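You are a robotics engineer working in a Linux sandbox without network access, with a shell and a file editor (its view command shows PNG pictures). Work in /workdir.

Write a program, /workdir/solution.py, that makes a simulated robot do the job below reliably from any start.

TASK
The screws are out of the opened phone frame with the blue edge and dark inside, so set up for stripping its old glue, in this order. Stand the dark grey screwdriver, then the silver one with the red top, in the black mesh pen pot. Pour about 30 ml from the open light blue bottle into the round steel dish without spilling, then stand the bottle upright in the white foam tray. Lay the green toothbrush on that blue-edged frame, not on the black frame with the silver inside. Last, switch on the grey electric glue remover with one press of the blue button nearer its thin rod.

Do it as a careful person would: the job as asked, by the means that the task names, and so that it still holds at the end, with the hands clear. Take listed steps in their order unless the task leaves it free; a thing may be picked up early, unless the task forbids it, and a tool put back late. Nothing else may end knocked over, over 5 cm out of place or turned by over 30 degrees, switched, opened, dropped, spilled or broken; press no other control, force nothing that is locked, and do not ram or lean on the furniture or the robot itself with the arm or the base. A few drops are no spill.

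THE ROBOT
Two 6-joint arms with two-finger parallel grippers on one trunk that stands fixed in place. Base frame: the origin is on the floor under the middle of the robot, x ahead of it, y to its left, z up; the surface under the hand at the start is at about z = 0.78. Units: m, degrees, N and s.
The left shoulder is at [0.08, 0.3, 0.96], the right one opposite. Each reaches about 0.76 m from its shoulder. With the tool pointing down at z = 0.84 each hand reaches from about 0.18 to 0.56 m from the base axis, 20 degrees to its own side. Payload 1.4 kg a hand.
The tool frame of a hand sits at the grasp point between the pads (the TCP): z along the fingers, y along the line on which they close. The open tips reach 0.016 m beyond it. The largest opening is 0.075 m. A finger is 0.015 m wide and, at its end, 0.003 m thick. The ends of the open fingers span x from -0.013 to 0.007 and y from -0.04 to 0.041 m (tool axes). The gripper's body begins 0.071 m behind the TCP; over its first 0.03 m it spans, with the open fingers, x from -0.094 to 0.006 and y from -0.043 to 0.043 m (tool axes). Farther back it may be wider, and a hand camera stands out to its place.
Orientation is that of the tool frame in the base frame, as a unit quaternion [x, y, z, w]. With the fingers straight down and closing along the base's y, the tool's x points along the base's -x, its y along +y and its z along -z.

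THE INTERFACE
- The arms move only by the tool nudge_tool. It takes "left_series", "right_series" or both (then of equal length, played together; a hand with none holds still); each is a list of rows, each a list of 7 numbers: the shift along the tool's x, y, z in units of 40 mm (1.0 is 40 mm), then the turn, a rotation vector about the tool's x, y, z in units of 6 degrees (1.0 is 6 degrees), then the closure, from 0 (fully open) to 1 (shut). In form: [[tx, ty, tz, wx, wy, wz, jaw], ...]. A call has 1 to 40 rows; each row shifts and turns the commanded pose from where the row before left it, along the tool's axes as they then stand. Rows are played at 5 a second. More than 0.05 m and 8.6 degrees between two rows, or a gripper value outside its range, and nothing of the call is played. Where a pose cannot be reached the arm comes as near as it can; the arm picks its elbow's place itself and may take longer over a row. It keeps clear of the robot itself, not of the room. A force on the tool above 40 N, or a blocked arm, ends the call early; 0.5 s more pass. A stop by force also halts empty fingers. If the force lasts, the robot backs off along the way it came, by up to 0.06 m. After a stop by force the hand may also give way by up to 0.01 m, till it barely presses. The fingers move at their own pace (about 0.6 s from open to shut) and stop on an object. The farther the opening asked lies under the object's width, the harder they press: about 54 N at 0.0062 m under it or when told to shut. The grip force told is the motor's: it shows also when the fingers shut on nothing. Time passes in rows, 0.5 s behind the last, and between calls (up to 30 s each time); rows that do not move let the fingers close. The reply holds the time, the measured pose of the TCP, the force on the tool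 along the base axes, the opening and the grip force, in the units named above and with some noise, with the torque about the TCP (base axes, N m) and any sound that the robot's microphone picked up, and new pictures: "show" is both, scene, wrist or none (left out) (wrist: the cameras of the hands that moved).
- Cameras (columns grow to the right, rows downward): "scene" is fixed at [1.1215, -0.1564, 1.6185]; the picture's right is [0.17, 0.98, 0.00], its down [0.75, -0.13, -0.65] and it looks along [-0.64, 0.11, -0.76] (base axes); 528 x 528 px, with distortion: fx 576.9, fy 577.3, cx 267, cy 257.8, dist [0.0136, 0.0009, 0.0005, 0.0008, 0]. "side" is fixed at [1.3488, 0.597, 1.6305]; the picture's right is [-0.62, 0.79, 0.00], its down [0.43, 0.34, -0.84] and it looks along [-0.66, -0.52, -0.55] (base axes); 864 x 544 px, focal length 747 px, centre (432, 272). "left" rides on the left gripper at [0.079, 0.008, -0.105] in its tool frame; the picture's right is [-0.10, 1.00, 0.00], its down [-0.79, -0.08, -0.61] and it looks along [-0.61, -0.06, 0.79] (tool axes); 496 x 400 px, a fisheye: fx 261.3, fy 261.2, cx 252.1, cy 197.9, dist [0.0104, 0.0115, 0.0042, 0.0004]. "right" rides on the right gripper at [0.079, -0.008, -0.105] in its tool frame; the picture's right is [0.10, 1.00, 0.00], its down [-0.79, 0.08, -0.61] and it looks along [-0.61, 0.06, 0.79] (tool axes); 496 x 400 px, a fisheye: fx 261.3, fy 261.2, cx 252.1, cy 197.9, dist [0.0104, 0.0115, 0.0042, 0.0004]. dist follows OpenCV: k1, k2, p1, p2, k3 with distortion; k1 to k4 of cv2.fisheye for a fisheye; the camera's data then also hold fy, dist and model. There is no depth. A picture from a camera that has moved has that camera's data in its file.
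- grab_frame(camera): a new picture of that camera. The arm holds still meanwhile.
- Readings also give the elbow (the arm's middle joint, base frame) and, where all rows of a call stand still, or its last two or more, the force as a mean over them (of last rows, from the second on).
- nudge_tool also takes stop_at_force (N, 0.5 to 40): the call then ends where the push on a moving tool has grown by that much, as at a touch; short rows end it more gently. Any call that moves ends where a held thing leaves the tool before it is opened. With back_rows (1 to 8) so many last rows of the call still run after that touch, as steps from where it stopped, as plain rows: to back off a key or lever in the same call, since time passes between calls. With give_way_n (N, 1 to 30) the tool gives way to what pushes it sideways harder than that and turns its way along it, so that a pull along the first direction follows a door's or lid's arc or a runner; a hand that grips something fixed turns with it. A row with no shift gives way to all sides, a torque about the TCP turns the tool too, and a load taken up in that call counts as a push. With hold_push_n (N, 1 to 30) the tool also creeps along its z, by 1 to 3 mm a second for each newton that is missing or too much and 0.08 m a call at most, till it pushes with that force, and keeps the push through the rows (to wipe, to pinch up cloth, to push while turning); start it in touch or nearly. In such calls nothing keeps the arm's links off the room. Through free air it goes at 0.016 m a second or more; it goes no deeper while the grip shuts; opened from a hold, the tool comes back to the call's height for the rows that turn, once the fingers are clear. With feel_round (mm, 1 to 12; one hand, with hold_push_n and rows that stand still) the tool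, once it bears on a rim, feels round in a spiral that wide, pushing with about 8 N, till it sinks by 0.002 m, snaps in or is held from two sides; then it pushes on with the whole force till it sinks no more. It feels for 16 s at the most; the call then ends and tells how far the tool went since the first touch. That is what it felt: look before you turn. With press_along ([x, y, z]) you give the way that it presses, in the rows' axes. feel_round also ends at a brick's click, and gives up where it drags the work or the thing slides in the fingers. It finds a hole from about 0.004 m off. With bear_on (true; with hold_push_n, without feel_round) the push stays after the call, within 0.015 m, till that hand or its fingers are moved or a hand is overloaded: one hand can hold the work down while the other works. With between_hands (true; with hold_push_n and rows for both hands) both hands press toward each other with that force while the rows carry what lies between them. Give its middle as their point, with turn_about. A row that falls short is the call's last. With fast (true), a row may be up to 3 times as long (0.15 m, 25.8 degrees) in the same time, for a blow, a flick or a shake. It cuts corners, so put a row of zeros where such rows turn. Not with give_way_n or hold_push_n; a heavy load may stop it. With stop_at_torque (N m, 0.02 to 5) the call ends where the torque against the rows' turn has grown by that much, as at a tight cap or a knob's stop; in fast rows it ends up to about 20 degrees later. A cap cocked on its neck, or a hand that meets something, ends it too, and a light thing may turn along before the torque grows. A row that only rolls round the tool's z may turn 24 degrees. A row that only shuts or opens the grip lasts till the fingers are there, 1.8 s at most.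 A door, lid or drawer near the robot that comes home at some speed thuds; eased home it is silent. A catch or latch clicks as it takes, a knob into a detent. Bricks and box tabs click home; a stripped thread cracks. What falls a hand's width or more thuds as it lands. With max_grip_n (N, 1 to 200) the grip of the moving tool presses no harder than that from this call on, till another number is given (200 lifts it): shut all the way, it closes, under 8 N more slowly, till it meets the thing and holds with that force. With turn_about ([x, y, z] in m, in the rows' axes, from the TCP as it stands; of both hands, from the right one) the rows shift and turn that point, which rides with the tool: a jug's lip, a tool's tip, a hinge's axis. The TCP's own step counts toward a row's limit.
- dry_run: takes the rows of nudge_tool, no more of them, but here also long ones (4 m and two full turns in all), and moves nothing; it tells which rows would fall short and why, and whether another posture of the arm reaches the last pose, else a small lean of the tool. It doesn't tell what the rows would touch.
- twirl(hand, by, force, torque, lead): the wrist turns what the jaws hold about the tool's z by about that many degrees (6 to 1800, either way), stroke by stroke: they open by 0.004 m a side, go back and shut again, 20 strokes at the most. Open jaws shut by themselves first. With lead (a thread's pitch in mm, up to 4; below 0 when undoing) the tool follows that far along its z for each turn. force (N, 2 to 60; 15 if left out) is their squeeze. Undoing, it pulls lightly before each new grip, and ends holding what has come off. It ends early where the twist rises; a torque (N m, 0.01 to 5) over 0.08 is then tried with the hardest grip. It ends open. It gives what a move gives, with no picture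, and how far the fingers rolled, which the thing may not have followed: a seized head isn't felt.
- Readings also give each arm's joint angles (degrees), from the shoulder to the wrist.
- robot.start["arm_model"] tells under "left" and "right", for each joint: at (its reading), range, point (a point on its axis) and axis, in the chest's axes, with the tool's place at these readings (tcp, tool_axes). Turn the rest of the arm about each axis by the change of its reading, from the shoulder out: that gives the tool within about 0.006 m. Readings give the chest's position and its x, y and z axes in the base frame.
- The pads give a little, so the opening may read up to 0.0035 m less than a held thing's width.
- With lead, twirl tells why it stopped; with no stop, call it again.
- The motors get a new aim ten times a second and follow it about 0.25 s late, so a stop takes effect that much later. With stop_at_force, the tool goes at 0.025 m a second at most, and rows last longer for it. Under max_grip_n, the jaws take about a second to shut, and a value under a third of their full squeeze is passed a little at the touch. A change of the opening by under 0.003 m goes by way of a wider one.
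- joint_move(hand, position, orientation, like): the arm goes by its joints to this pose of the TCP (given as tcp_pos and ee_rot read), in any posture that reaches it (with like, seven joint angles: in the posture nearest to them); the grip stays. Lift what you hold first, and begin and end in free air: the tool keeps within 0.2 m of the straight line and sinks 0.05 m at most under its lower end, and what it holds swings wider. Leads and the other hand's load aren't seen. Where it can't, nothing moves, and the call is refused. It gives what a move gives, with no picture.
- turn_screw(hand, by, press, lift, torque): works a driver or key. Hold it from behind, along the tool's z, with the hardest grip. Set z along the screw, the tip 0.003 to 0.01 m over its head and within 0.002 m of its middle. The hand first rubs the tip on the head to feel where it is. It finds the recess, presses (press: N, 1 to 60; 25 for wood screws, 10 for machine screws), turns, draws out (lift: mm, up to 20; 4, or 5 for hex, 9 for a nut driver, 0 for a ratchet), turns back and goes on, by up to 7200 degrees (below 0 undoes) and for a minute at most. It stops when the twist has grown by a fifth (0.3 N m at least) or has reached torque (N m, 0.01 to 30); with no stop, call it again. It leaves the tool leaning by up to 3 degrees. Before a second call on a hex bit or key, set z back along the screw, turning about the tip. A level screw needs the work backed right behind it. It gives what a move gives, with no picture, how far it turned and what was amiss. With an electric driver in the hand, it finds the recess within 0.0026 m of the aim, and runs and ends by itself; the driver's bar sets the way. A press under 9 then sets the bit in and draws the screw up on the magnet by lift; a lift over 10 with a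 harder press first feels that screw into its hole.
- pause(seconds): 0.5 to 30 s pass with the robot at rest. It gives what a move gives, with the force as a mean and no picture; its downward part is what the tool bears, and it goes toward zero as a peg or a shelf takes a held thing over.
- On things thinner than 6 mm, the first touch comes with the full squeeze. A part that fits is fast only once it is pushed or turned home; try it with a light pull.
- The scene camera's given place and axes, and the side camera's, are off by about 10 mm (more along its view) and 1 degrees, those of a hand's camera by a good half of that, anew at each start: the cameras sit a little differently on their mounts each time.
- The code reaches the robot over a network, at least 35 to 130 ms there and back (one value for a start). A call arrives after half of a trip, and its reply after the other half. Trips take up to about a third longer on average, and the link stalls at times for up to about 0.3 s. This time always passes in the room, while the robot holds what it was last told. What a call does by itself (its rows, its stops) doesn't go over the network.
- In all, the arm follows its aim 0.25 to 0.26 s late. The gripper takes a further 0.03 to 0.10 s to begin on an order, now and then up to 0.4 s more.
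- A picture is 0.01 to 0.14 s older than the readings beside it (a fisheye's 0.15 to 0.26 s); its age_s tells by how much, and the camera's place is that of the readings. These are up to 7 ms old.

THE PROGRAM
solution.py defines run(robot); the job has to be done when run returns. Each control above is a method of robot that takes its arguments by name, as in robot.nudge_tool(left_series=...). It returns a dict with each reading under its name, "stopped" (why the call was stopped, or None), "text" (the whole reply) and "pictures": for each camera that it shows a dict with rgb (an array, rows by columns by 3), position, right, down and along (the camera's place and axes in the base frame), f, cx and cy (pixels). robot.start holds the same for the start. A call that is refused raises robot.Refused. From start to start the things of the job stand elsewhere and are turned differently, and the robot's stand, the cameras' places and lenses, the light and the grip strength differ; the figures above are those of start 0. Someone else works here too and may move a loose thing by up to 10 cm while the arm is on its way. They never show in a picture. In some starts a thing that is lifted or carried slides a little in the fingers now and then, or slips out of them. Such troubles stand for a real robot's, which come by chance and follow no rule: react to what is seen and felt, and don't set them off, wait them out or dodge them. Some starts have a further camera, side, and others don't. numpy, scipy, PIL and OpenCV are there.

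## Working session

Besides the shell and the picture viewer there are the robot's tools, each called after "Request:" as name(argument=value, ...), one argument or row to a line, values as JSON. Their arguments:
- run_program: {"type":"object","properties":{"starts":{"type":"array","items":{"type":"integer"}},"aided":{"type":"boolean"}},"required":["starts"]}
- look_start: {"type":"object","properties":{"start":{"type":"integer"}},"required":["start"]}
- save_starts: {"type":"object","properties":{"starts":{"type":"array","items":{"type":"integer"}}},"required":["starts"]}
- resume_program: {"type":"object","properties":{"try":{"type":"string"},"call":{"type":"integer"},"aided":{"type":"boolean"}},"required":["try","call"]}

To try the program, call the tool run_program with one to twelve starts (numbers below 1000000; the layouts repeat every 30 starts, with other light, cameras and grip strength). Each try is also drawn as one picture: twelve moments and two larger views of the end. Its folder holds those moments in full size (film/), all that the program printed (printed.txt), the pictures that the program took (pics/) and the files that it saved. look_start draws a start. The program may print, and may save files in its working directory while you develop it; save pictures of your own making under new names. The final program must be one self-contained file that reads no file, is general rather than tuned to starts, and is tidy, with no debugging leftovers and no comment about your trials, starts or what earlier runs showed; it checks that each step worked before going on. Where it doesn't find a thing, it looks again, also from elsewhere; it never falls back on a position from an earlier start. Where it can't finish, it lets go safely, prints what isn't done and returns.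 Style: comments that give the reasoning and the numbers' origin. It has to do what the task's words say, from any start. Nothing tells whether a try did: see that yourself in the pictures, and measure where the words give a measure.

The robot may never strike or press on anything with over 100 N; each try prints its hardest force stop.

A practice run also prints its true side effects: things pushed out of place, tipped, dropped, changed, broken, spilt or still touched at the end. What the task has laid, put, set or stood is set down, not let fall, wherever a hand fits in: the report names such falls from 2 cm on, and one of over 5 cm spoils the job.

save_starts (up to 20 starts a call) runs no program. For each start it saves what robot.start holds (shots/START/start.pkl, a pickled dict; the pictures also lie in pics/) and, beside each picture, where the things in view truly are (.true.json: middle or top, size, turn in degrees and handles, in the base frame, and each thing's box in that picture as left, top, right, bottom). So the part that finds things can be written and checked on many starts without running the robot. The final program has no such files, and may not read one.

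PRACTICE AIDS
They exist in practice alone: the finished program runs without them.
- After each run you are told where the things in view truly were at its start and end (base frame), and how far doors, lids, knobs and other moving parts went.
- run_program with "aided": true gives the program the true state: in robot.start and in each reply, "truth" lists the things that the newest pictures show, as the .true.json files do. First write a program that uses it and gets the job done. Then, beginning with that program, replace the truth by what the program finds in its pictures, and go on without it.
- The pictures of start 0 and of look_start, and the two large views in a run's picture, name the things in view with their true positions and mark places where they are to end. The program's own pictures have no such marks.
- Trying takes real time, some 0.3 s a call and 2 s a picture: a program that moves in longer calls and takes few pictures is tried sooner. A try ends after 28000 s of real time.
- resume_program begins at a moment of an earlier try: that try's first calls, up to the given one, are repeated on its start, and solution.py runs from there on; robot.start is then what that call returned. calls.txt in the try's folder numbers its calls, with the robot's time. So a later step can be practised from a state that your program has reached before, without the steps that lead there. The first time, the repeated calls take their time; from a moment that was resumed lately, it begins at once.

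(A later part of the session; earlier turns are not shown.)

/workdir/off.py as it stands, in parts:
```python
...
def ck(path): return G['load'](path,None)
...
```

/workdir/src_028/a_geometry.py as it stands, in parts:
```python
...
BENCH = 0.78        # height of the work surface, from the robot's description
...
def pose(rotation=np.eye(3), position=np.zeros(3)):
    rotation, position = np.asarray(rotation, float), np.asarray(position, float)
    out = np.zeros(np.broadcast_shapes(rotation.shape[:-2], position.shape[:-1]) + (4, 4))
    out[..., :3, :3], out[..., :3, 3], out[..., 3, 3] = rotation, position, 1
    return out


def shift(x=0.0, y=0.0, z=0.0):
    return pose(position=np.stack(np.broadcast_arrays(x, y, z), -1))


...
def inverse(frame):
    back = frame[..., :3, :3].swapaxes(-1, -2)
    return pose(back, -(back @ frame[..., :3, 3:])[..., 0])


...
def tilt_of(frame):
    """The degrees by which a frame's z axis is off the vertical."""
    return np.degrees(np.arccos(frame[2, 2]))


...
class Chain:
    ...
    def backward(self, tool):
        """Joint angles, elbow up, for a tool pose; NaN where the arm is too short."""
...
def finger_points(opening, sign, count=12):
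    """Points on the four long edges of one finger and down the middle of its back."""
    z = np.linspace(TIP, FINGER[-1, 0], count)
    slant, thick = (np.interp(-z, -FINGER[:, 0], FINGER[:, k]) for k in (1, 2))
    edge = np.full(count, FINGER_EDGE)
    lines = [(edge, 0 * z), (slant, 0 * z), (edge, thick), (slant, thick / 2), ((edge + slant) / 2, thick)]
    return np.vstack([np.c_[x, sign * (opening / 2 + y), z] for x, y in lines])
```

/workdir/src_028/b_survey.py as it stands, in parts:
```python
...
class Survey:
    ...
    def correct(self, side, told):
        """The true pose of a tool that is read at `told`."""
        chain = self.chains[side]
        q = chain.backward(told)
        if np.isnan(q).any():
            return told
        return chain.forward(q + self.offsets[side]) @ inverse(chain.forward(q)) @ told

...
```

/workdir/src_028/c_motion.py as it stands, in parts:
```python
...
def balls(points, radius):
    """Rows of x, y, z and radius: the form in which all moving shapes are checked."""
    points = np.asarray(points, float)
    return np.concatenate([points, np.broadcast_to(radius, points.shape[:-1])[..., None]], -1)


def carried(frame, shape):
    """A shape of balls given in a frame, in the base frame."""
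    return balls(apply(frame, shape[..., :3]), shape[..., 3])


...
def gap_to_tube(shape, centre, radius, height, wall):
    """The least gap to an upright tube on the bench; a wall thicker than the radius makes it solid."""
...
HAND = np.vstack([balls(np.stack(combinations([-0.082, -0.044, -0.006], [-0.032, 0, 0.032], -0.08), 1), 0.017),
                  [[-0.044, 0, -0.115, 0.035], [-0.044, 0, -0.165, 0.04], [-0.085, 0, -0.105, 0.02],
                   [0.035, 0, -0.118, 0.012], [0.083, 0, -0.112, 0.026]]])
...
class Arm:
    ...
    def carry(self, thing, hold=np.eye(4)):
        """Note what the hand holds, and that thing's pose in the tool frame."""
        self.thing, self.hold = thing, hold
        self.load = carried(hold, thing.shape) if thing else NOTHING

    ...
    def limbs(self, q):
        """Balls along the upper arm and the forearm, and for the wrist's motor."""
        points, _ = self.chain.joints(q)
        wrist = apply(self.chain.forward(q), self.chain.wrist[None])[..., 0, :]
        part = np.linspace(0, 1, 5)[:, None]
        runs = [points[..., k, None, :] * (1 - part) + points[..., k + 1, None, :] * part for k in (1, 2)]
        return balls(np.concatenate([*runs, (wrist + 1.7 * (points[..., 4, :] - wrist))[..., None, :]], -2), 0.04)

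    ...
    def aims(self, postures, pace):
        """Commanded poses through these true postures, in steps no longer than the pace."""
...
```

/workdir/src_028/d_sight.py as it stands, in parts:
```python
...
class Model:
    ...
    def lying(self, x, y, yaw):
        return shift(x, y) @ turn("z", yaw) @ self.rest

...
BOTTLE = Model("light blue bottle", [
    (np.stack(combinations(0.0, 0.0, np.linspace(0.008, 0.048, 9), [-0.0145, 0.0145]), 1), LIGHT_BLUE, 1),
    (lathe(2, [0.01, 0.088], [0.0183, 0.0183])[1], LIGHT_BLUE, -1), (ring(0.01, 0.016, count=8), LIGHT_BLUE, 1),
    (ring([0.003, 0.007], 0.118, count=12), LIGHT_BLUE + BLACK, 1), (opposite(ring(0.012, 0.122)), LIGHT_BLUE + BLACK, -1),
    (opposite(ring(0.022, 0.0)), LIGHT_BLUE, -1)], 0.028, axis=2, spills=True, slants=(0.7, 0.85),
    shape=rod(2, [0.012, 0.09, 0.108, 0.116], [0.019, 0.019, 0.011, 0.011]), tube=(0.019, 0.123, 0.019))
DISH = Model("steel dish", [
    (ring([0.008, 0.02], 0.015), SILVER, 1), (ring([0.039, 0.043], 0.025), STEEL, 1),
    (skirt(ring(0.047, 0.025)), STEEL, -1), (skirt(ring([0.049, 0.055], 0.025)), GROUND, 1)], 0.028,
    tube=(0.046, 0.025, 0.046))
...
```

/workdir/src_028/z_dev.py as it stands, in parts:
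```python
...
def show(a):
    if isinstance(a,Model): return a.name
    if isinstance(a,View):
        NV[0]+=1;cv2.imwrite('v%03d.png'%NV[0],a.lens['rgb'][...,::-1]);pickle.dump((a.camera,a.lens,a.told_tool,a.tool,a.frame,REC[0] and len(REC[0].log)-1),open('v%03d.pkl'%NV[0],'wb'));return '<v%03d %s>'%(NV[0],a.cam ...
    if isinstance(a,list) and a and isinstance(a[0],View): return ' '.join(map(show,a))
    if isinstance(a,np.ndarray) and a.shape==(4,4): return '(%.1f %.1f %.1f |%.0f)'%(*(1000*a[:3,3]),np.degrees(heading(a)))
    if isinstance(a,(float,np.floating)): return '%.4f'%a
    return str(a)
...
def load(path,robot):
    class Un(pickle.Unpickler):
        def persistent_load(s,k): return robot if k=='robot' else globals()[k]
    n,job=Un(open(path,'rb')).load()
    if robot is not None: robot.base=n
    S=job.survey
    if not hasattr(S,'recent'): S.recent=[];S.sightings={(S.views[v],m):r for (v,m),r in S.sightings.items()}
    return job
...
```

```bash
cd /workdir && cat src/d_sight.py src/e_gauge.py
```

```text
# ---------------------------------------------------------------------------
# Finding things: each is a set of coloured patches in space, fitted to all pictures at once
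# ---------------------------------------------------------------------------

def spots(xs, ys, z):
    """Sample points as rows of x, y, z and a sideways shift, which only round outlines need."""
    return np.stack(combinations(xs, ys, z, 0.0), 1)


def ring(radii, z, x=0.0, count=24):
    angle, radius = combinations(np.arange(count) * 2 * np.pi / count, radii)
    return np.stack(np.broadcast_arrays(x + radius * np.cos(angle), radius * np.sin(angle), z, 0.0), 1)


def border(x, y, z):
    along = np.linspace(-0.9, 0.9, 9)
    return np.vstack([spots(x * along, [-y, y], z), spots([-x, x], y * along[::2], z)])


def flanks(xs, aside):
    """Points on both sides of the x axis, as it is seen."""
    return np.stack(combinations(xs, 0.0, 0.0, [-aside, aside]), 1)


def skirt(points):
    """Points beside a rim. From one side the thing's wall hides them, so its foot may stand in."""
    return np.array([points, points * [1, 1, 0, 1]])


def opposite(points):
    """Points round the end of an upright thing. It hides half of them, so those across from them may stand in."""
    return np.array([points, points * [-1, -1, 1, 1]]) + [0, 0, 0, 1e-6]   # which makes them an outline


def lathe(axis, places, radii):
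    """Points just inside and just outside the outline of a round part, from wherever it is seen."""
    along = np.linspace(places[0], places[-1], 3 + int((places[-1] - places[0]) / 0.007))
    radius = np.interp(along, places, radii)
    centres = along[:, None] * np.eye(3)[axis]
    inner = np.maximum(radius - 0.0015, 0)
    return [np.vstack([np.c_[centres, sign * aside] for aside in asides for sign in (-1, 1)])
            for asides in ((inner, 0.35 * inner), (radius + 0.0015, radius + 0.0035))]


def rod(axis, places, radii):
    """Balls that fill a round thing."""
    along = np.linspace(places[0], places[-1], 2 + int((places[-1] - places[0]) / 0.008))
    return balls(along[:, None] * np.eye(3)[axis], np.interp(along, places, radii))


class Model:
    """A kind of thing. Its look is made of patches that have a colour (+1) or must not have it (-1).

    The first patch surrounds the model's origin, or the point `level` above it; the search starts
    there and tries so many `turns`. A thing to be carried has a `shape`, and a tall one a `tube`.
    It is best seen from the two `slants` (radians off the vertical).
    """

    def __init__(self, name, patches, level=0.007, rest=np.eye(4), axis=0, turns=1,
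                 shape=np.zeros((1, 4)), tube=None, spills=False, slants=(0.0, 0.6)):
        self.name, self.patches, self.level, self.axis, self.turns = name, patches, level, axis, turns
        self.shape, self.tube, self.spills, self.slants = shape, tube, spills, slants
        self.rest = shift(z=BENCH) @ rest   # its pose when it rests on the bench at the base's origin

    def lying(self, x, y, yaw):
        return shift(x, y) @ turn("z", yaw) @ self.rest

    def rate(self, patch, frames, views):
        """How well one patch fits, from 0 to 1, for each of these poses of the thing."""
        points, shade, sign = patch
        layers, points = len(points) if points.ndim == 3 else 1, points.reshape(-1, 4)
        centres = apply(frames, points[:, :3]).astype(np.float32)
        total = weights = 0
        for view in views:
            where, worth = centres, view.detail(frames[:, :3, 3])
            if points[:, 3].any():   # an outline is only good when it is seen from the side
                across = np.cross(frames[:, :3, self.axis], unit(frames[:, :3, 3] - view.eye))
                where = centres + (points[:, 3:] * unit(across)[:, None]).astype(np.float32)
                worth = worth * (1.0 if isinstance(view, TopView) else (across ** 2).sum(1))
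            seen = view.sample(view.tones, where)
            seen = seen.reshape(len(frames), layers, -1, 4)
            weight = seen[..., 3].min(1) * worth[:, None]
            total = total + (weight * (sign * (likeness(seen, shade) - 0.5)).max(1)).sum(1)
            weights = weights + weight.sum(1)
        return 0.5 + total / (weights + 0.01 * weight.shape[1])   # what no picture shows is undecided

    def score(self, frames, views):
        """The harmonic mean over the patches, which one bad patch pulls down."""
        return 1 / np.mean([1 / (0.1 + self.rate(patch, frames, views)) for patch in self.patches], 0) - 0.1

    def fit(self, posed, guess, spread, views, rounds=7):
        """Improve the numbers from which `posed` makes a pose, by trying random ones near the best."""
        random, spread = np.random.default_rng(0), np.array(spread, float)
        first, scale = guess, spread + 1e-9
        for _ in range(rounds):
            trials = guess + spread * random.normal(size=(50 * len(spread), len(spread)))
            # What the pictures leave open stays as it was guessed.
            cost = 0.004 * np.square((trials - first) / scale).sum(1) - self.score(posed(*trials.T), views)
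            elite = trials[np.argsort(cost)[:5 * len(spread)]]
            guess, spread = elite.mean(0), 0.3 * spread + 0.8 * elite.std(0)
        return self.score(posed(*guess)[None], views)[0], guess

    def sift(self, cells, views, top, budget):
        """Rows of x, y, turn and cost for the promising poses on these cells; each patch weeds out more.

        The top view is enough for flat things. It smears the tall, round ones, but those need no turns.
        """
        cell, yaw = combinations(np.arange(len(cells)), np.arange(self.turns) * 2 * np.pi / self.turns)
        guesses, flat = np.c_[cells[cell, :2], yaw, 0 * yaw], self.turns > 1
        views, least = ([top], 0.2) if flat else (views, 0.45)
        for points, shade, sign in self.patches:
            if flat:
                points = points.reshape(-1, 4)
                points = points[abs(points[:, 2] + self.rest[2, 3] - top.grid[0, 0, 2]) < 0.013]
            if len(points) and len(guesses):
                # While there are many guesses, some of the points will do. An odd stride takes both sides.
                stride = int(points.size * len(guesses) * len(views) / budget) | 1
                rate = self.rate((points[..., ::stride, :], shade, sign), self.lying(*guesses.T[:3]), views)
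                guesses[:, 3] += 1 / (0.1 + rate)
                guesses = guesses[rate > least]
        return guesses

    def candidates(self, views, top):
        """The most promising places and turns that differ from each other."""
        cells = top.grid[::2, ::2][(top.on_bench & (likeness(top.tones, self.patches[0][1]) > 0.3))[::2, ::2]]
        parts = 1 + len(cells) * self.turns // 20000   # which keeps the memory small
        budget = (6e6 if self.turns > 1 else 12e6) / parts
        guesses = np.vstack([self.sift(cells[k::parts], views, top, budget) for k in range(parts)])
        guesses = guesses[np.argsort(guesses[:, 3]), :3]
        distinct = []
        while len(guesses) and len(distinct) < 8:
            distinct.append(guesses[0])
            guesses = guesses[(np.linalg.norm(guesses[:, :2] - guesses[0, :2], axis=1) > 0.02)
                              | (np.cos(guesses[:, 2] - guesses[0, 2]) < 0.5)]
        return distinct

    def refit(self, frame, views, spread=0.002, rounds=7):
        """The best score and resting pose near this one."""
        place = frame[:3, 3]
        views = sorted(views, key=lambda view: -view.detail(place) * view.sample(view.usable, place[None])[0])[:6]
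        spread = [spread, spread, 12 * spread] if self.turns > 1 else [2 * spread, 2 * spread, 0]
        score, guess = self.fit(self.lying, np.r_[place[:2], heading(frame)], spread, views, rounds)
        return score, self.lying(*guess)

    def find(self, views, top):
        """Scores and poses at which the thing may be resting on the bench, the best first."""
        rough = [self.refit(self.lying(*guess), views, 0.004, 3) for guess in self.candidates(views, top)]
        rough.sort(key=lambda fit: -fit[0])
        return sorted((self.refit(frame, views) for _, frame in rough[:3]), key=lambda fit: -fit[0])


class TopView(View):
    """The bench as from straight above, sharp at one height: the median of each cell's best views."""

    CELL = 0.0015

    def __init__(self, views, level, low, high):
        self.grid = plan_grid(*(np.arange(low[k], high[k], self.CELL) for k in (0, 1)), BENCH + level)
        self.frame = shift(x=2.0, z=1000.0)   # a hair toward the scene camera, so that outlines agree with it
        self.tones = np.concatenate([self.median(views, strip) for strip in np.array_split(self.grid, 16)])
        ground = cv2.erode(self.shows(GROUND).astype(np.uint8), np.ones((9, 9)))
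        self.on_bench = np.zeros(ground.shape, np.uint8)
        if ground.any():
            cv2.fillConvexPoly(self.on_bench, cv2.convexHull(cv2.findNonZero(ground)), 1)
        self.on_bench = cv2.dilate(self.on_bench, np.ones((31, 31))) > 0

    @staticmethod
    def median(views, cells):
        seen = np.array([view.sample(view.tones, cells.astype(np.float32)) for view in views])
        weights = seen[..., 3] * [view.detail(cells) for view in views]
        seen = np.take_along_axis(seen, np.argsort(-weights, 0)[:5, ..., None], 0)
        count = (seen[..., 3] > 0.99).sum(0)
        seen = np.sort(np.where(seen[..., 3:] > 0.99, seen, 9), 0)
        tones = np.take_along_axis(seen, np.maximum(count - 1, 0)[None, ..., None] // 2, 0)[0]
        tones[..., 3] = count > 0
        return tones

    def pixels(self, points):
        return ((points - self.grid[0, 0]) / self.CELL)[..., 1::-1]

    def detail(self, points):
        return np.ones(points.shape[:-1])


def round_part(axis, places, radii, shade, stout=1.0):
    """The two patches of a round part: its colour inside its outline, and not just outside."""
    inside, outside = lathe(axis, places, radii)
    return [(inside, shade, 1), (outside * [1, 1, 1, stout], shade, -1)]


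def tip_surround(x):
    """Bare ground on both sides of a screwdriver's bit, which ends at x, and beyond it."""
    return (np.vstack([spots(x - np.array([0, 0.006, 0.012, 0.018]), [-0.005, 0.005], 0.004),
                       spots(x + np.array([0.004, 0.007]), 0, 0)]) * [1, 1, 0, 1], GROUND, 1)


# All sizes are measured in close pictures of the things. The screwdrivers' x runs toward the tip,
# and their wide caps tilt them by 2 degrees.
GREY_DRIVER = Model("dark grey screwdriver", [
    *round_part(0, [-0.023, 0.023, 0.031], [0.0062, 0.0062, 0.003], DARK), tip_surround(0.053),
    *round_part(0, [-0.052, -0.026], [0.0045, 0.0045], DARK), (flanks(np.linspace(-0.02, 0.03, 6), 0.011), GROUND, 1),
    (flanks([-0.064, -0.06, -0.056], 0.0068), DARK, 1),
    (spots(np.linspace(0.035, 0.05, 5), 0, 0), GROUND, -1)], rest=shift(z=0.0068) @ turn("y", 0.035), turns=90,
    shape=rod(0, [-0.06, -0.05, 0.023, 0.034, 0.053], [0.009, 0.006, 0.006, 0.002, 0.002]))
SILVER_DRIVER = Model("silver screwdriver", [
    (flanks([-0.003, 0, 0.003], 0.0058), RED, 1), *round_part(0, [0.009, 0.062], [0.0047, 0.0047], SILVER),
    tip_surround(0.133), *round_part(0, [0.064, 0.07, 0.091, 0.103], [0.0047, 0.0057, 0.0057, 0.003], SILVER),
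    (flanks([-0.008, 0.008], 0.0065), RED, -1),
    (spots(np.linspace(0.108, 0.13, 6), 0, 0), GROUND, -1)], rest=shift(z=0.0085) @ turn("y", 0.035), turns=90,
    shape=rod(0, [0.0, 0.01, 0.095, 0.106, 0.133], [0.0075, 0.005, 0.006, 0.002, 0.002]))
# The toothbrush is 11 mm thick one way and 15 mm the other, and may lie either way.
TOOTHBRUSH = Model("green toothbrush", [
    *round_part(0, [-0.029, 0.0, 0.025], [0.0055, 0.006, 0.0045], GREEN, 1.25),
    *round_part(0, [-0.074, -0.033], [0.0055, 0.0055], DARK, 1.2),
    (lathe(0, [-0.09, -0.078], [0.004, 0.0055])[0], GREEN, 1),
    (spots(np.linspace(0.03, 0.05, 5), 0, 0), GREEN, 1)], rest=shift(z=0.006), turns=90,
    shape=rod(0, [-0.09, 0.09], [0.008, 0.008]))
POT = Model("pen pot", [
    (ring([0.015, 0.036], 0.003), DARK, 1), (skirt(ring([0.0425, 0.046], 0.098)), DARK, -1),
    (ring(0.039, 0.096, count=48), DARK, 1), (ring([0.0425, 0.045], 0.099), DARK, -1),
    (skirt(ring(0.05, 0.098)), GROUND, 1)], tube=(0.04, 0.098, 0.003))
# The bottle's label covers one side from 62 mm up. Its neck is black inside. Seen from steeply
# above, its sides mirror the bench.
BOTTLE = Model("light blue bottle", [
    (np.stack(combinations(0.0, 0.0, np.linspace(0.008, 0.048, 9), [-0.0145, 0.0145]), 1), LIGHT_BLUE, 1),
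    (lathe(2, [0.01, 0.088], [0.0183, 0.0183])[1], LIGHT_BLUE, -1), (ring(0.01, 0.016, count=8), LIGHT_BLUE, 1),
    (ring([0.003, 0.007], 0.118, count=12), LIGHT_BLUE + BLACK, 1), (opposite(ring(0.012, 0.122)), LIGHT_BLUE + BLACK, -1),
    (opposite(ring(0.022, 0.0)), LIGHT_BLUE, -1)], 0.028, axis=2, spills=True, slants=(0.7, 0.85),
    shape=rod(2, [0.012, 0.09, 0.108, 0.116], [0.019, 0.019, 0.011, 0.011]), tube=(0.019, 0.123, 0.019))
DISH = Model("steel dish", [
    (ring([0.008, 0.02], 0.015), SILVER, 1), (ring([0.039, 0.043], 0.025), STEEL, 1),
    (skirt(ring(0.047, 0.025)), STEEL, -1), (skirt(ring([0.049, 0.055], 0.025)), GROUND, 1)], 0.028,
    tube=(0.046, 0.025, 0.046))
TRAY = Model("white foam tray", [
    *((spots(xs, [-0.025, 0, 0.025], 0.005), WHITE, 1) for xs in ([-0.04, 0, 0.04], [-0.072, -0.06], [0.06, 0.072])),
    (border(0.087, 0.043, 0.014), SILVER, 1), (skirt(border(0.092, 0.048, 0.014)), SILVER, -1),
    (skirt(border(0.097, 0.053, 0.014)), GROUND, 1)], turns=60)
FRAME = Model("blue-edged phone frame", [
    (spots(np.linspace(-0.035, 0.034, 6), [-0.02, 0, 0.02], 0.005), DARK, 1),
    (spots(np.linspace(-0.06, 0.06, 13), [-0.0305, 0.0305], 0.007), SILVER, 1),
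    (spots(0.041, np.linspace(-0.024, 0.024, 9), 0.006), SILVER, 1),
    (spots([-0.056, -0.05, 0.049, 0.053], [-0.015, 0, 0.015], 0.005), DARK, 1),
    (border(0.085, 0.042, 0.008), GROUND, 1)], turns=90)
# Its origin lies under the power button; the rod points along x and the other button is 42 mm back.
REMOVER = Model("glue remover", [
    (ring(0.0035, 0.028, count=12), BLUE, 1), (ring(0.0035, 0.028, -0.042, 12), BLUE, 1),
    (np.vstack([ring(radius, 0.028, x, 8) for x in (0, -0.042) for radius in (0.008, 0.011)]), BLUE, -1),
    (spots([-0.072, -0.066, -0.06, -0.054], [-0.006, 0, 0.006], 0.026), STEEL, 1),
    (spots([0.035, 0.045, 0.055], [-0.006, 0.006], 0.014), GROUND, 1),
    (spots(np.linspace(0.025, 0.08, 12), 0, 0.014), GROUND, -1)], 0.028, turns=72)
THINGS = [GREY_DRIVER, SILVER_DRIVER, TOOTHBRUSH, POT, BOTTLE, DISH, TRAY, FRAME, REMOVER]


def face(radii, x):
    """Rings on a screwdriver's end."""
    return ring(radii, x, count=16)[:, [2, 0, 1, 3]]


# The same things as they look in their places. In the pot, the caps' faces show: the grey driver's
# is light with a dark edge, and the silver one's is red. Both have a dark cross in the middle.
POTTED = {
    GREY_DRIVER: Model(GREY_DRIVER.name, [
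        (face([0.004, 0.005], -0.066), CAP, 1), (face(0.009, -0.065), CAP, -1),
        (spots(np.linspace(-0.045, 0.02, 12), 0, 0), DARK, 1)]),
    SILVER_DRIVER: Model(SILVER_DRIVER.name, [
        (face([0.0045, 0.006], -0.004), CRIMSON, 1), (face(0.0105, -0.001), CRIMSON, -1)])}
LAID_BRUSH = Model(TOOTHBRUSH.name, [TOOTHBRUSH.patches[k] for k in (0, 1, 2, 4, 5)], rest=shift(z=0.017), turns=90)
STOOD_BOTTLE = Model(BOTTLE.name, BOTTLE.patches, 0.028, shift(z=0.004), axis=2, slants=BOTTLE.slants)


# ---------------------------------------------------------------------------
# Measuring how a thing has slid in the fingers, and what is in the dish
# ---------------------------------------------------------------------------

# The screwdrivers beyond the fingers: places along them, and their radii there.
OUTLINES = {GREY_DRIVER: ([-0.05, -0.026, -0.023, 0.023, 0.031, 0.033, 0.052],
                          [0.0045, 0.0045, 0.0062, 0.0062, 0.003, 0.0016, 0.001]),
            SILVER_DRIVER: ([0.034, 0.062, 0.07, 0.091, 0.103, 0.112, 0.132],
                            [0.0047, 0.0047, 0.0057, 0.0057, 0.003, 0.0016, 0.001])}


def driver_slide(model, views, hold):
    """How a held screwdriver has swung about the fingertips; the first view is the hand's own.

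    Each camera alone is easily misled by other edges, but they agree only on the true outline.
    """
    places, radii = OUTLINES[model]
    along = np.linspace(places[0], places[-1], 50)
    radius = np.interp(along, places, radii)[:, None]
    angles = np.radians(np.arange(-70, 71, 2))
    slides = shift(z=0.011) @ turn("y", angles) @ shift(z=-0.011)
    frames, scores = views[0].tool @ slides @ hold, []
    aside, askew = combinations(np.linspace(-0.004, 0.004, 9), np.linspace(-0.05, 0.05, 7))   # a camera's error
    errors = (aside[:, None] + askew[:, None] * (along - along[0]))[:, None, :, None]
    for view in views:
        across = unit(np.cross(frames[:, :3, 0], frames[:, :3, 3] - view.eye))[:, None]
        axis = apply(frames, along[:, None] * [1, 0, 0]) + across * errors
        pixel = max(apart(view.frame, frames[0]) / view.lens["f"], 0.0006)
        step = np.min([np.linalg.norm(view.sample(view.smooth, axis + side * (radius + pixel))
                                      - view.sample(view.smooth, axis + side * np.maximum(radius - pixel, 0)), axis=-1)
                       for side in (across, -across)], 0)
        scores.append((step / (step + 25)).mean(-1).max(0))
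    scores = np.mean(scores, 0)
    note("swing", np.degrees(angles[scores.argmax()]), scores.max(), scores.max() - scores[abs(angles) < 0.08].max(), views)  #D
    # The true outline scores about 0.55 and a wrong one under 0.4.
    return slides[scores.argmax()] if scores.max() > scores[abs(angles) < 0.08].max() + 0.1 else np.eye(4)


def bottle_slide(view, hold):
    """How the held bottle has slid, by its outline in the hand's camera: along the pads, and turning between them."""
    eye = apply(inverse(view.tool @ hold), view.eye[None])[0]
    toward = unit(eye * [1, 1, 0])
    across, edges = np.cross(UP, toward), []   # points on the outline, each with the way out
    # The body up to the fingers, then the shoulder and the neck, which show between them.
    for z in np.r_[0.004:inverse(hold)[2, 3] - 0.016:0.002, 0.095:0.104:0.002, 0.108:0.119:0.002]:
        radius, slope = np.interp(z, [0.09, 0.102, 0.105, 0.106], [0.0182, 0.012, 0.0112, 0.0086]), 0.52 * (0.09 < z < 0.105)
        ahead = (radius - slope * (eye[2] - z)) / (eye @ toward)   # where the line of sight grazes it
        for sign in (-1, 1):
            out = sign * np.sqrt(1 - ahead ** 2) * across + ahead * toward
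            edges.append((z * UP + radius * out, unit(out + slope * UP)))
    for z, radius, out, count in ((0.0, 0.0168, -UP, 20), (0.12, 0.0086, UP, 10)):   # the foot and the lip
        half = np.sign((z * UP - eye) @ out) * toward   # the half of the circle that sticks out
        edges += [(z * UP + radius * (np.sin(a) * across + np.cos(a) * half), out) for a in np.linspace(-1, 1, count)]
    points, outs = np.array(edges).swapaxes(0, 1)
    pairs = np.vstack([points - 0.0006 * outs, points + 0.0006 * outs])
    usual = np.array([0.018, 0.014, 0.4, 0.003, 0.05])   # down, outward and turned; then the fingers' play

    def slides(down, outward, angle):
        along = np.multiply.outer(outward, np.cross([0, 1, 0], hold[:3, 2])) - np.multiply.outer(down, hold[:3, 2])
        return pose(position=along) @ turn("y", angle)

    def cost(numbers):
        bottles = view.tool @ shift(y=numbers[3]) @ slides(*numbers[:3]) @ turn(hold[:3, :3] @ toward, numbers[4]) @ hold
        step = np.linalg.norm(np.subtract(*np.split(view.sample(view.smooth, apply(bottles, pairs)), 2, 1)), axis=-1)
        # A step of 40 in colour is a fair edge, and a stronger one counts little more.
        return 0.02 * np.square(numbers.T / usual).sum(1) - (step / (step + 40)).mean(1)

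    # Its weight can draw it twice as far down, till the fingers are at its shoulder.
    best = differential_evolution(cost, np.c_[-usual, usual * [2, 1, 1, 1, 1]], strategy="rand1bin", mutation=0.5,
                                  recombination=0.9, popsize=60, tol=0.002, seed=0, polish=False,
                                  updating="deferred", vectorized=True)
    note("slide", -best.fun, slides(*best.x[:3]), np.degrees(best.x[2]))  #D
    # The true outline scores 0.55 or more, and a wrong one under 0.45.
    return slides(*best.x[:3]) if -best.fun > 0.47 else np.eye(4)


class Gauge:
    """Measures the clear liquid in the dish by how far refraction lifts the shiny edge of its floor."""

    # The inside as radius and height over the floor, measured in close pictures:
    # a flat floor, a fillet, and a sloping wall up to the rim.
    INSIDE = np.array([[0.0, 0.0], [0.0328, 0.0], [0.0355, 0.0009], [0.0376, 0.0033], [0.0445, 0.0233]])
    RIM, INDEX = 0.045, 1.38   # the rim's outer radius; the refractive index of isopropyl alcohol

    def __init__(self, view, dish, known):
        """Take a picture with a `known` amount as the reference. Later ones must be from the same place."""
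        self.camera, self.lookout = view.camera, pose(position=-dish[:3, 3]) @ view.tool
        self.depths = np.linspace(0, 0.015, 151)
        areas = np.pi * np.interp(self.depths[1:], *self.INSIDE[1:, ::-1].T) ** 2
        self.volumes = 1e6 * self.depths[1] * np.r_[0, np.cumsum(areas)]
        self.reference = self.edges(view, self.rim(view, dish), np.interp(known, self.volumes, self.depths))

    def rim(self, view, dish):
        """The middle of the rim as this very picture shows it, to a fraction of a pixel."""
        centre, outward = dish[:3, 3] + DISH.tube[1] * UP, ring(1.0, 0.0, count=120)[:, :3]
        for reach in (0.008, 0.003, 0.002):
            steps = np.linspace(-reach, reach, 41)
            colours = view.sample(view.smooth, centre + outward[:, None] * (self.RIM + steps)[:, None])
            # Going outward, grey steel turns to orange: the bench, or its mirror image in the outer wall.
            rise = ndimage.gaussian_filter1d(colours[..., 0] - colours[..., 2], 0.008 / reach, order=1)
            rays = centre + self.RIM * outward - view.eye
            slopes = outward - UP * ((outward * rays).sum(1) / rays[:, 2])[:, None]
            found, move = steps[rise.argmax(1)], np.zeros(3)
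            for tolerance in (reach, 0.001, 0.0004, 0.0004):
                weight = rise.max(1).clip(0) / (1 + ((found - slopes @ move) / tolerance) ** 2)
                move = np.linalg.lstsq(slopes * weight[:, None], found * weight, rcond=None)[0]
            centre = centre + move
        return centre

    def edges(self, view, rim, depth):
        """How the brightness changes across the far fillet, looked up where this depth would show it."""
        radii = np.linspace(0.029, 0.0392, 52)
        heights = np.interp(radii, *self.INSIDE.T)
        angles = np.arctan2(*(rim - view.eye)[1::-1]) + np.linspace(-1.1, 1.1, 100)[:, None]
        points = rim + np.stack(np.broadcast_arrays(radii * np.cos(angles), radii * np.sin(angles),
                                                    heights - self.INSIDE[-1, 1]), -1)
        rays = unit(points - view.eye)
        bent = np.sqrt(self.INDEX ** 2 - 1 + rays[..., 2] ** 2)   # Snell's law
        lift = np.maximum(depth - heights, 0) * (1 / abs(rays[..., 2]) - 1 / bent)
        shade = view.sample(view.tones, points + lift[..., None] * rays * [1, 1, 0])[..., 0]
        return unit(ndimage.gaussian_filter1d(shade.mean(0), 1.5, order=1))

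    def read(self, view, dish):
        """The millilitres in the dish, and how well (0 to 1) its floor then matches the reference."""
        rim = self.rim(view, dish)
        matches = [self.edges(view, rim, depth) @ self.reference for depth in self.depths]
        return self.volumes[np.argmax(matches)], max(matches)
```

```bash
cd /workdir && cat off.py; echo ---; sed -n '/checkpoint 4/,/checkpoint 5/p' runs/029_start53/out.txt | cut -c1-200 | head -90
```

```text
"""offline: from off import * ; ck(path) -> job ; replay(dir, tail) runs the tail's exp on the recorded log"""
import rp,sys,os,pickle,traceback,numpy as np
G={'__name__':'offline'}
rp.code(G);os.makedirs('/tmp/off',exist_ok=True);os.chdir('/tmp/off')
exec(compile(open('/workdir/src/z_dev.py').read(),'z_dev','exec'),G);G['F']=sys.stdout;os.chdir('/workdir')
_show=G['show']
G['show']=lambda a:'<view>' if isinstance(a,G['View']) else _show(a)
G['check']=lambda *a:None
globals().update({k:v for k,v in G.items() if not k.startswith('__')})
def ck(path): return G['load'](path,None)
def V(d,n): return rp.mk(pickle.load(open(f'{d}/v{n:03d}.pkl','rb')),G)
def replay(d,tail):
    """returns the locals of every frame at the end"""
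    exec(compile(open(f'/workdir/src/{tail}.py').read(),tail,'exec'),G)
    r=G['REC'][0]=G['Rec'](rp.Replay(d))
    try: G['exp'](r)
    except BaseException as e:
        print('stopped:',repr(e));tb=e.__traceback__;out={}
        while tb: out[tb.tb_frame.f_code.co_name]=tb.tb_frame.f_locals;tb=tb.tb_next
        return out
---
== checkpoint 4 call 123 rss 412
 128   84  599 locate steel dish 0.9059 (625.3 -72.9 780.0 |0) <v045 right> <v046 right>
 132   87  621 locate white foam tray 0.9937 (707.2 -223.7 780.0 |90) <v047 right> <v048 right>
 136   91  640 locate light blue bottle 0.8891 (581.6 -343.0 780.0 |0) <v049 right> <v050 right>
 137   91  645 plan light blue bottle left -11.0000 [ 0.886  2.087  0.988  0.062 -0.158 -1.735 -0.452  0.084  0.005  0.031]
 137   94  648 plan light blue bottle right 0.5612 [ 0.475 -0.77   0.986  0.076 -1.136  1.467  0.091  0.085  0.013 -1.116]
 139   94  656 hover light blue bottle 0.8233 (579.5 -345.9 780.0 |0) 0.0036 <v051 right>
 148   94  666 down light blue bottle 0.0011 (580.2 -347.1 852.1 |136)
 150   94  671 shut light blue bottle 0.0360 <v052 right>
   [held] 151 err [ 2.  2. -1.] tilt 1 2.0 w 0.036
   [held] 152 err [ 2.  2. -1.] tilt 1 2.0 w 0.036
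 152   94  677 hold light blue bottle 0.0360 <v053 right> (59.2 0.0 37.5 |120)
 152   95  677 slide 0.6178 (-3.0 0.0 -3.5 |0) 0.5144
   [held] 154 err [0. 0. 2.] tilt 56 55.3 w 0.036
   [held] 158 err [ 1. -0.  2.] tilt 57 56.3 w 0.036
 158   95  691 hold light blue bottle 0.0360 <v054 right> (56.5 0.0 33.4 |119)
 158   95  691 slide 0.6319 (-0.4 0.0 -0.0 |0) 1.6855
 158   95  692 there? steel dish 0.8790 0.0029 <v055 right>
 158   95  692 gauge 0 0.0000 1.0000 (625.3 -72.9 780.0 |0) <v056 right>
 158   96  693 way light blue bottle right 0.7918 [2.204 0.221 0.438 0.068]
   [held] 161 err [3. 2. 1.] tilt 49 49.7 w 0.036
 161   97  712 hold light blue bottle 0.0360 <v057 right> (56.5 0.0 33.4 |119)
 161   97  712 slide 0.5781 (1.3 0.0 -0.7 |0) 0.9507
 163   97  716 there? steel dish 0.9500 0.0018 <v058 right> <v059 scene> <v060 side>
   [held] 170 err [3. 1. 1.] tilt 82 82.7 w 0.036
 170   97  751 tipped 83.0000 83.9841 82.7196 [ 0.004 -0.011  0.089] <v061 right>
   [held] 172 err [ 2. -1.  2.] tilt 55 54.0 w 0.036
   [truth] steel screw dish [0.64, -0.07, 0.792] -> [0.639, -0.06, 0.792] -98.0 0 call 172
   [held] 174 err [ 1. -1.  1.] tilt 57 56.0 w 0.036
 174   97  782 hold light blue bottle 0.0360 <v062 right> (56.5 0.0 33.4 |119)
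 174   98  782 slide 0.6290 (0.2 0.0 -0.2 |0) 1.1077
 174   98  782 there? steel dish 0.8632 0.0063 <v063 right>
 174   98  782 gauge 0 0.0000 0.9982 (625.3 -72.9 780.0 |0) <v064 right>
   [held] 176 err [3. 3. 1.] tilt 49 49.7 w 0.036
   [held] 178 err [3. 2. 1.] tilt 49 49.9 w 0.036
 178   98  802 hold light blue bottle 0.0360 <v065 right> (56.5 0.0 33.4 |119)
 178   98  802 slide 0.5850 (1.5 0.0 -0.7 |0) 1.1218
 180   98  806 there? steel dish 0.9186 0.0097 <v066 right> <v067 scene> <v068 side>
   [held] 182 err [3. 3. 1.] tilt 52 52.4 w 0.036
   [held] 183 err [ 1. -3. -0.] tilt 51 50.6 w 0.036
   [held] 185 err [ 3. -3. -0.] tilt 51 50.6 w 0.036
 185  101  843 locate steel dish 0.9113 (627.6 -63.9 780.0 |0) <v069 right> <v070 right>
   [held] 186 err [1. 4. 1.] tilt 49 49.8 w 0.036
   [held] 187 err [1. 3. 1.] tilt 49 49.6 w 0.036
 187  101  867 hold light blue bottle 0.0360 <v071 right> (56.5 0.0 33.4 |119)
 187  102  867 slide 0.5952 (1.4 0.0 -1.1 |0) 1.5504
 189  102  870 there? steel dish 0.9143 0.0026 <v072 right> <v073 scene> <v074 side>
   [held] 192 err [4. 2. 1.] tilt 82 83.5 w 0.036
   [held] 196 err [4. 2. 1.] tilt 85 86.1 w 0.036
 196  102  930 tipped 86.2196 87.1220 86.0684 [ 0.004 -0.01   0.077] <v075 right>
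   [held] 197 err [1. 4. 2.] tilt 49 49.8 w 0.036
   [held] 198 err [ 1. -0.  2.] tilt 55 53.9 w 0.036
   [truth] steel screw dish [0.639, -0.06, 0.792] -> [0.637, -0.047, 0.792] -108.0 0 call 198
   [held] 199 err [ 1. -0.  1.] tilt 55 53.9 w 0.036
 199  102 1004 hold light blue bottle 0.0360 <v076 right> (56.5 0.0 33.4 |119)
 199  103 1004 slide 0.5602 (-0.5 0.0 -0.1 |0) 0.2212
 199  103 1004 there? steel dish 0.9338 0.0117 <v077 right>
   [held] 200 err [ 5. -1.  1.] tilt 53 52.7 w 0.036
   [held] 201 err [ 5. -1.  0.] tilt 53 52.7 w 0.036
 203  105 1040 SETBACK the right arm did not finish its move (held back)
   [held] 204 err [2. 1. 2.] tilt 49 50.2 w 0.036
   [held] 205 err [ 5. -2.  4.] tilt 21 22.6 w 0.036
 207  105 1060 way light blue bottle right 1.3932 [5939.696]
   [held] 208 err [ 3. -2.  3.] tilt 1 1.0 w 0.036
   [held] 209 err [ 2. -2.  3.] tilt 1 1.0 w 0.036
 209  105 1072 hold light blue bottle 0.0360 <v078 right> (56.5 0.0 33.4 |119)
 209  106 1072 slide 0.6499 (0.4 0.0 -0.7 |0) -0.7185
   [held] 215 err [ 1. -2.  4.] tilt 3 1.4 w 0.036
 215  106 1085 put light blue bottle 0.0047 0.0360 <v079 right>
   [held] 217 err [2. 0. 6.] tilt 0 1.4 w 0.0598
 224  109 1118 locate steel dish 0.8774 (622.6 -49.9 780.0 |0) <v080 right> <v081 right>
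 228  112 1139 locate white foam tray 0.9951 (706.6 -224.3 780.0 |90) <v082 right> <v083 right>
 232  115 1157 locate light blue bottle 0.8754 (381.8 -196.9 780.0 |23) <v084 right> <v085 right>
 233  116 1162 plan light blue bottle left -11.0000 [ 0.384  1.888  0.96   0.07   3.081 -0.516  0.516  0.072 -0.011 -0.429]
 233  119 1166 plan light blue bottle right 0.6812 [ 0.618  0.836  1.08   0.074 -1.206  0.21  -0.299  0.072  0.004 -2.487]
 235  119 1176 hover light blue bottle 0.8447 (377.4 -200.8 780.0 |23) 0.0058 <v086 right>
 242  119 1184 down light blue bottle 0.0020 (384.2 -194.4 850.9 |-132)
 244  119 1191 shut light blue bottle 0.0350 <v087 right>
   [held] 245 err [ 1. -1. -2.] tilt 2 1.4 w 0.035
   [held] 246 err [ 1. -1. -2.] tilt 2 1.4 w 0.035
 246  119 1198 hold light blue bottle 0.0350 <v088 right> (63.9 0.0 30.4 |-135)
 246  120 1199 slide 0.4902 (-1.8 0.0 -5.9 |0) 0.9147
   [held] 247 err [-1. -0.  3.] tilt 56 55.5 w 0.035
   [held] 250 err [-0.  0.  4.] tilt 58 57.1 w 0.035
 250  120 1214 hold light blue bottle 0.0350 <v089 right> (62.6 0.0 23.5 |-134)
 250  120 1215 slide 0.6301 (-0.7 0.0 1.0 |0) 0.3454
 250  120 1215 there? steel dish 0.9095 0.0005 <v090 right>
 250  120 1215 gauge 0 1.0514 0.9994 (622.6 -49.9 780.0 |0) <v091 right>
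 250  121 1216 way light blue bottle right 0.7713 [ 2.195 -1.02   0.351  0.069]
   [held] 251 err [2. 2. 2.] tilt 49 49.9 w 0.035
```

```bash
cd /workdir && cat > t_tr5.py <<'EOF'
from off import *
d=sys.argv[1];job=ck(d+'/'+sys.argv[2]);n=int(sys.argv[3]);side=sys.argv[4]
log=pickle.load(open(d+'/log.pkl','rb'));arm=job.arms[side]
def told(r): return pose(Rotation.from_quat(r[side+'_ee_rot']).as_matrix(),r[side+'_tcp_pos'])
# rebuild aim
aim=told(log[0][2]);aims={}
for i,(name,k,r) in enumerate(log):
    if name=='nudge_tool' and side+'_series' in k:
        L=[]
        for row in k[side+'_series']:
            aim=aim@pose(Rotation.from_rotvec(np.radians(6*np.array(row[3:6]))).as_matrix(),0.04*np.array(row[:3]));L.append(aim)
        aims[i]=L
    if name=='joint_move' and k['hand']==side: aim=pose(Rotation.from_quat(k['orientation']).as_matrix(),k['position'])
hold=eval(sys.argv[5]) if len(sys.argv)>5 else None
dish=np.array([.6253,-.0729])
# hold from bottle frame
frame=BOTTLE.lying(.5795,-.3459,0);tool=job.survey.correct(side,told(log[150][2]));hold=shift(-.003,0,-.0035)@inverse(tool)@frame
arm.carry(BOTTLE,hold)
for i in range(n-1,n+3):
    r=log[i][2];print('call',i,log[i][0],len(aims.get(i,[])),r.get(side+'_ft_force'),r.get('stopped'))
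    for a in aims.get(i,[]):
        T=job.survey.correct(side,a);q=arm.chain.backward(T)
        f=balls(np.vstack([finger_points(.036,s,10) for s in(-1,1)]),0.)
        g=[gap_to_tube(s,dish,*DISH.tube) for s in (arm.limbs(q),carried(T,HAND),carried(T,f),carried(T,arm.load))]
        h=carried(T,HAND);k=np.argmin([gap_to_tube(b[None],dish,*DISH.tube) for b in h])
        print('  ',show(T),'tilt %.0f'%tilt_of(T@hold),(1000*np.array(g)).round(0),k,'lowest hand',(1000*(h[:,2]-h[:,3]-BENCH)).min().round(0),np.degrees(q).round(0))
    if i in aims: print('   end trail',(1000*(told(r)-aims[i][-1])[:3,3]).round(1))
EOF
python3 t_tr5.py runs/029_start53 ck_4.pkl 172 right
```

```text
call 171 nudge_tool 13 [4.8, 2.1, -2.1] None
   (664.0 -123.1 862.7 |-70) tilt 81 [171.  63.  39.  41.] 2 lowest hand 87.0 [ 25.  64.  46.  39. 110. -96.]
   (663.9 -122.9 865.6 |-70) tilt 78 [178.  70.  41.  44.] 2 lowest hand 94.0 [ 25.  63.  46.  40. 107. -95.]
   (663.7 -122.7 868.4 |-70) tilt 76 [185.  77.  43.  47.] 2 lowest hand 101.0 [ 24.  63.  46.  40. 105. -94.]
   (663.6 -122.4 871.1 |-71) tilt 73 [191.  84.  45.  49.] 2 lowest hand 108.0 [ 24.  62.  46.  41. 102. -93.]
   (663.3 -122.0 873.8 |-71) tilt 71 [197.  90.  47.  51.] 2 lowest hand 115.0 [ 23.  62.  46.  41. 100. -91.]
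   (663.0 -121.5 876.4 |-72) tilt 68 [202.  97.  49.  53.] 2 lowest hand 121.0 [ 22.  61.  45.  42.  97. -90.]
   (662.6 -120.9 878.8 |-72) tilt 65 [207. 103.  51.  54.] 2 lowest hand 128.0 [ 22.  61.  45.  42.  95. -89.]
   (662.2 -120.3 881.2 |-72) tilt 63 [212. 109.  53.  55.] 2 lowest hand 134.0 [ 21.  60.  45.  43.  93. -87.]
   (661.7 -119.6 883.6 |-73) tilt 60 [217. 114.  55.  56.] 5 lowest hand 137.0 [ 21.  60.  45.  43.  90. -86.]
   (661.1 -118.7 885.8 |-74) tilt 58 [221. 117.  57.  56.] 8 lowest hand 140.0 [ 20.  60.  44.  43.  88. -84.]
   (660.5 -117.8 887.9 |-74) tilt 55 [225. 119.  59.  55.] 8 lowest hand 142.0 [ 20.  59.  44.  44.  86. -83.]
   (659.8 -116.8 889.9 |-75) tilt 52 [228. 121.  60.  54.] 8 lowest hand 144.0 [ 19.  59.  44.  44.  83. -81.]
   (659.1 -115.8 891.9 |-76) tilt 50 [231. 123.  62.  53.] 8 lowest hand 146.0 [ 19.  59.  44.  44.  81. -79.]
   end trail [ -5.   -1.  -18.8]
call 172 nudge_tool 35 [7.9, 3.1, -4.2] None
   (650.8 -121.3 914.5 |-76) tilt 50 [254. 148.  85.  70.] 8 lowest hand 169.0 [ 18.  57.  43.  48.  81. -80.]
   (641.3 -127.1 936.5 |-76) tilt 49 [276. 173. 107.  89.] 8 lowest hand 192.0 [ 18.  54.  42.  52.  81. -80.]
   (631.9 -132.4 955.6 |-76) tilt 49 [296. 194. 127. 107.] 8 lowest hand 212.0 [ 18.  52.  41.  56.  81. -80.]
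   (633.0 -131.6 950.6 |-81) tilt 47 [292. 188. 121. 101.] 8 lowest hand 207.0 [ 18.  52.  43.  53.  82. -75.]
   (633.9 -130.4 945.6 |-85) tilt 46 [288. 182. 116.  95.] 8 lowest hand 201.0 [ 18.  51.  45.  50.  83. -69.]
   (634.6 -129.0 940.7 |-90) tilt 44 [284. 176. 111.  88.] 8 lowest hand 196.0 [ 19.  51.  47.  48.  84. -64.]
   (635.0 -127.3 935.9 |-94) tilt 42 [280. 170. 106.  81.] 8 lowest hand 191.0 [ 19.  51.  49.  45.  85. -59.]
   (635.4 -125.4 931.1 |-99) tilt 40 [277. 165. 101.  75.] 8 lowest hand 182.0 [ 19.  50.  51.  42.  86. -54.]
   (635.5 -123.2 926.5 |-103) tilt 37 [273. 159.  97.  67.] 8 lowest hand 173.0 [ 19.  50.  52.  39.  87. -50.]
   (635.6 -120.7 921.9 |-108) tilt 35 [269. 154.  93.  60.] 8 lowest hand 164.0 [ 20.  50.  54.  37.  88. -45.]
   (635.6 -118.1 917.5 |-112) tilt 32 [265. 149.  89.  53.] 8 lowest hand 155.0 [ 20.  50.  56.  34.  89. -40.]
   (635.6 -115.2 913.2 |-117) tilt 30 [261. 144.  85.  46.] 8 lowest hand 146.0 [ 20.  49.  58.  31.  90. -35.]
   (635.5 -112.1 909.0 |-122) tilt 27 [258. 140.  82.  39.] 8 lowest hand 137.0 [ 20.  49.  60.  29.  91. -30.]
   (635.3 -108.9 905.1 |-127) tilt 24 [254. 136.  78.  32.] 8 lowest hand 129.0 [ 21.  49.  62.  26.  92. -25.]
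   (635.2 -105.6 901.3 |-132) tilt 21 [250. 132.  75.  26.] 8 lowest hand 121.0 [ 21.  48.  63.  23.  93. -20.]
   (635.0 -102.2 897.8 |-138) tilt 18 [246. 126.  73.  21.] 13 lowest hand 113.0 [ 21.  48.  65.  21.  94. -15.]
   (634.8 -98.6 894.5 |-144) tilt 15 [243. 118.  70.  17.] 13 lowest hand 106.0 [ 21.  48.  67.  18.  94. -11.]
   (634.7 -95.1 891.5 |-150) tilt 12 [239. 111.  69.  13.] 13 lowest hand 99.0 [22. 47. 69. 15. 95. -6.]
   (634.5 -91.5 888.7 |-157) tilt 9 [236. 105.  67.  10.] 13 lowest hand 93.0 [22. 47. 71. 13. 96. -1.]
   (634.4 -87.9 886.3 |-164) tilt 6 [232.  99.  66.   7.] 13 lowest hand 87.0 [22. 47. 72. 10. 97.  4.]
   (634.3 -84.3 884.1 |-171) tilt 5 [229.  94.  64.   5.] 13 lowest hand 82.0 [22. 47. 74.  8. 98.  8.]
   (634.1 -80.8 882.3 |-179) tilt 6 [226.  90.  61.   3.] 13 lowest hand 78.0 [22. 46. 76.  5. 99. 13.]
   (634.0 -77.4 880.9 |173) tilt 9 [223.  87.  59.   2.] 13 lowest hand 74.0 [ 23.  46.  78.   3. 100.  18.]
   (633.8 -74.1 879.7 |165) tilt 12 [220.  85.  57.   2.] 13 lowest hand 71.0 [ 23.  46.  80.   0. 101.  22.]
   (633.6 -71.0 879.0 |157) tilt 16 [217.  84.  55.   2.] 13 lowest hand 69.0 [ 23.  45.  81.  -3. 102.  27.]
   (633.4 -68.0 878.6 |149) tilt 20 [214.  84.  53.   3.] 13 lowest hand 68.0 [ 23.  45.  83.  -5. 103.  32.]
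   (633.1 -65.3 878.5 |142) tilt 23 [212.  85.  52.   4.] 13 lowest hand 67.0 [ 24.  45.  85.  -8. 104.  36.]
   (632.8 -62.7 878.9 |135) tilt 27 [210.  86.  52.   6.] 13 lowest hand 68.0 [ 24.  45.  87. -10. 105.  41.]
   (632.3 -60.5 879.5 |129) tilt 31 [208.  87.  52.   9.] 6 lowest hand 69.0 [ 24.  44.  88. -13. 106.  45.]
   (631.8 -58.5 880.6 |124) tilt 36 [206.  85.  52.  12.] 6 lowest hand 71.0 [ 24.  44.  90. -15. 106.  50.]
   (631.1 -56.8 882.0 |119) tilt 40 [204.  83.  53.  17.] 6 lowest hand 74.0 [ 24.  44.  92. -18. 107.  54.]
   (630.3 -55.4 883.7 |114) tilt 44 [203.  82.  54.  22.] 6 lowest hand 77.0 [ 25.  43.  93. -20. 108.  59.]
   (629.3 -54.4 885.8 |110) tilt 48 [201.  81.  55.  28.] 6 lowest hand 82.0 [ 25.  43.  95. -22. 109.  63.]
   (628.2 -53.7 888.2 |107) tilt 52 [200.  81.  57.  34.] 6 lowest hand 87.0 [ 25.  43.  97. -25. 110.  68.]
   (626.8 -53.4 890.8 |103) tilt 56 [200.  81.  60.  40.] 6 lowest hand 92.0 [ 25.  43.  98. -27. 111.  72.]
   end trail [ -2.5  -3.3 -18.1]
call 173 nudge_tool 2 [1.0, -0.4, -1.5] None
   (628.1 -51.9 898.4 |103) tilt 57 [205.  87.  68.  49.] 6 lowest hand 99.0 [ 25.  42.  99. -28. 111.  72.]
   (629.2 -50.5 906.1 |102) tilt 58 [210.  92.  75.  58.] 6 lowest hand 105.0 [ 26.  42.  99. -29. 111.  73.]
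   end trail [ -2.1  -3.7 -18.8]
call 174 nudge_tool 1 [4.3, 1.4, -2.8] None
   (629.2 -50.5 906.1 |102) tilt 58 [210.  92.  75.  58.] 6 lowest hand 105.0 [ 26.  42.  99. -29. 111.  73.]
   end trail [ -2.1  -3.7 -18.6]
```

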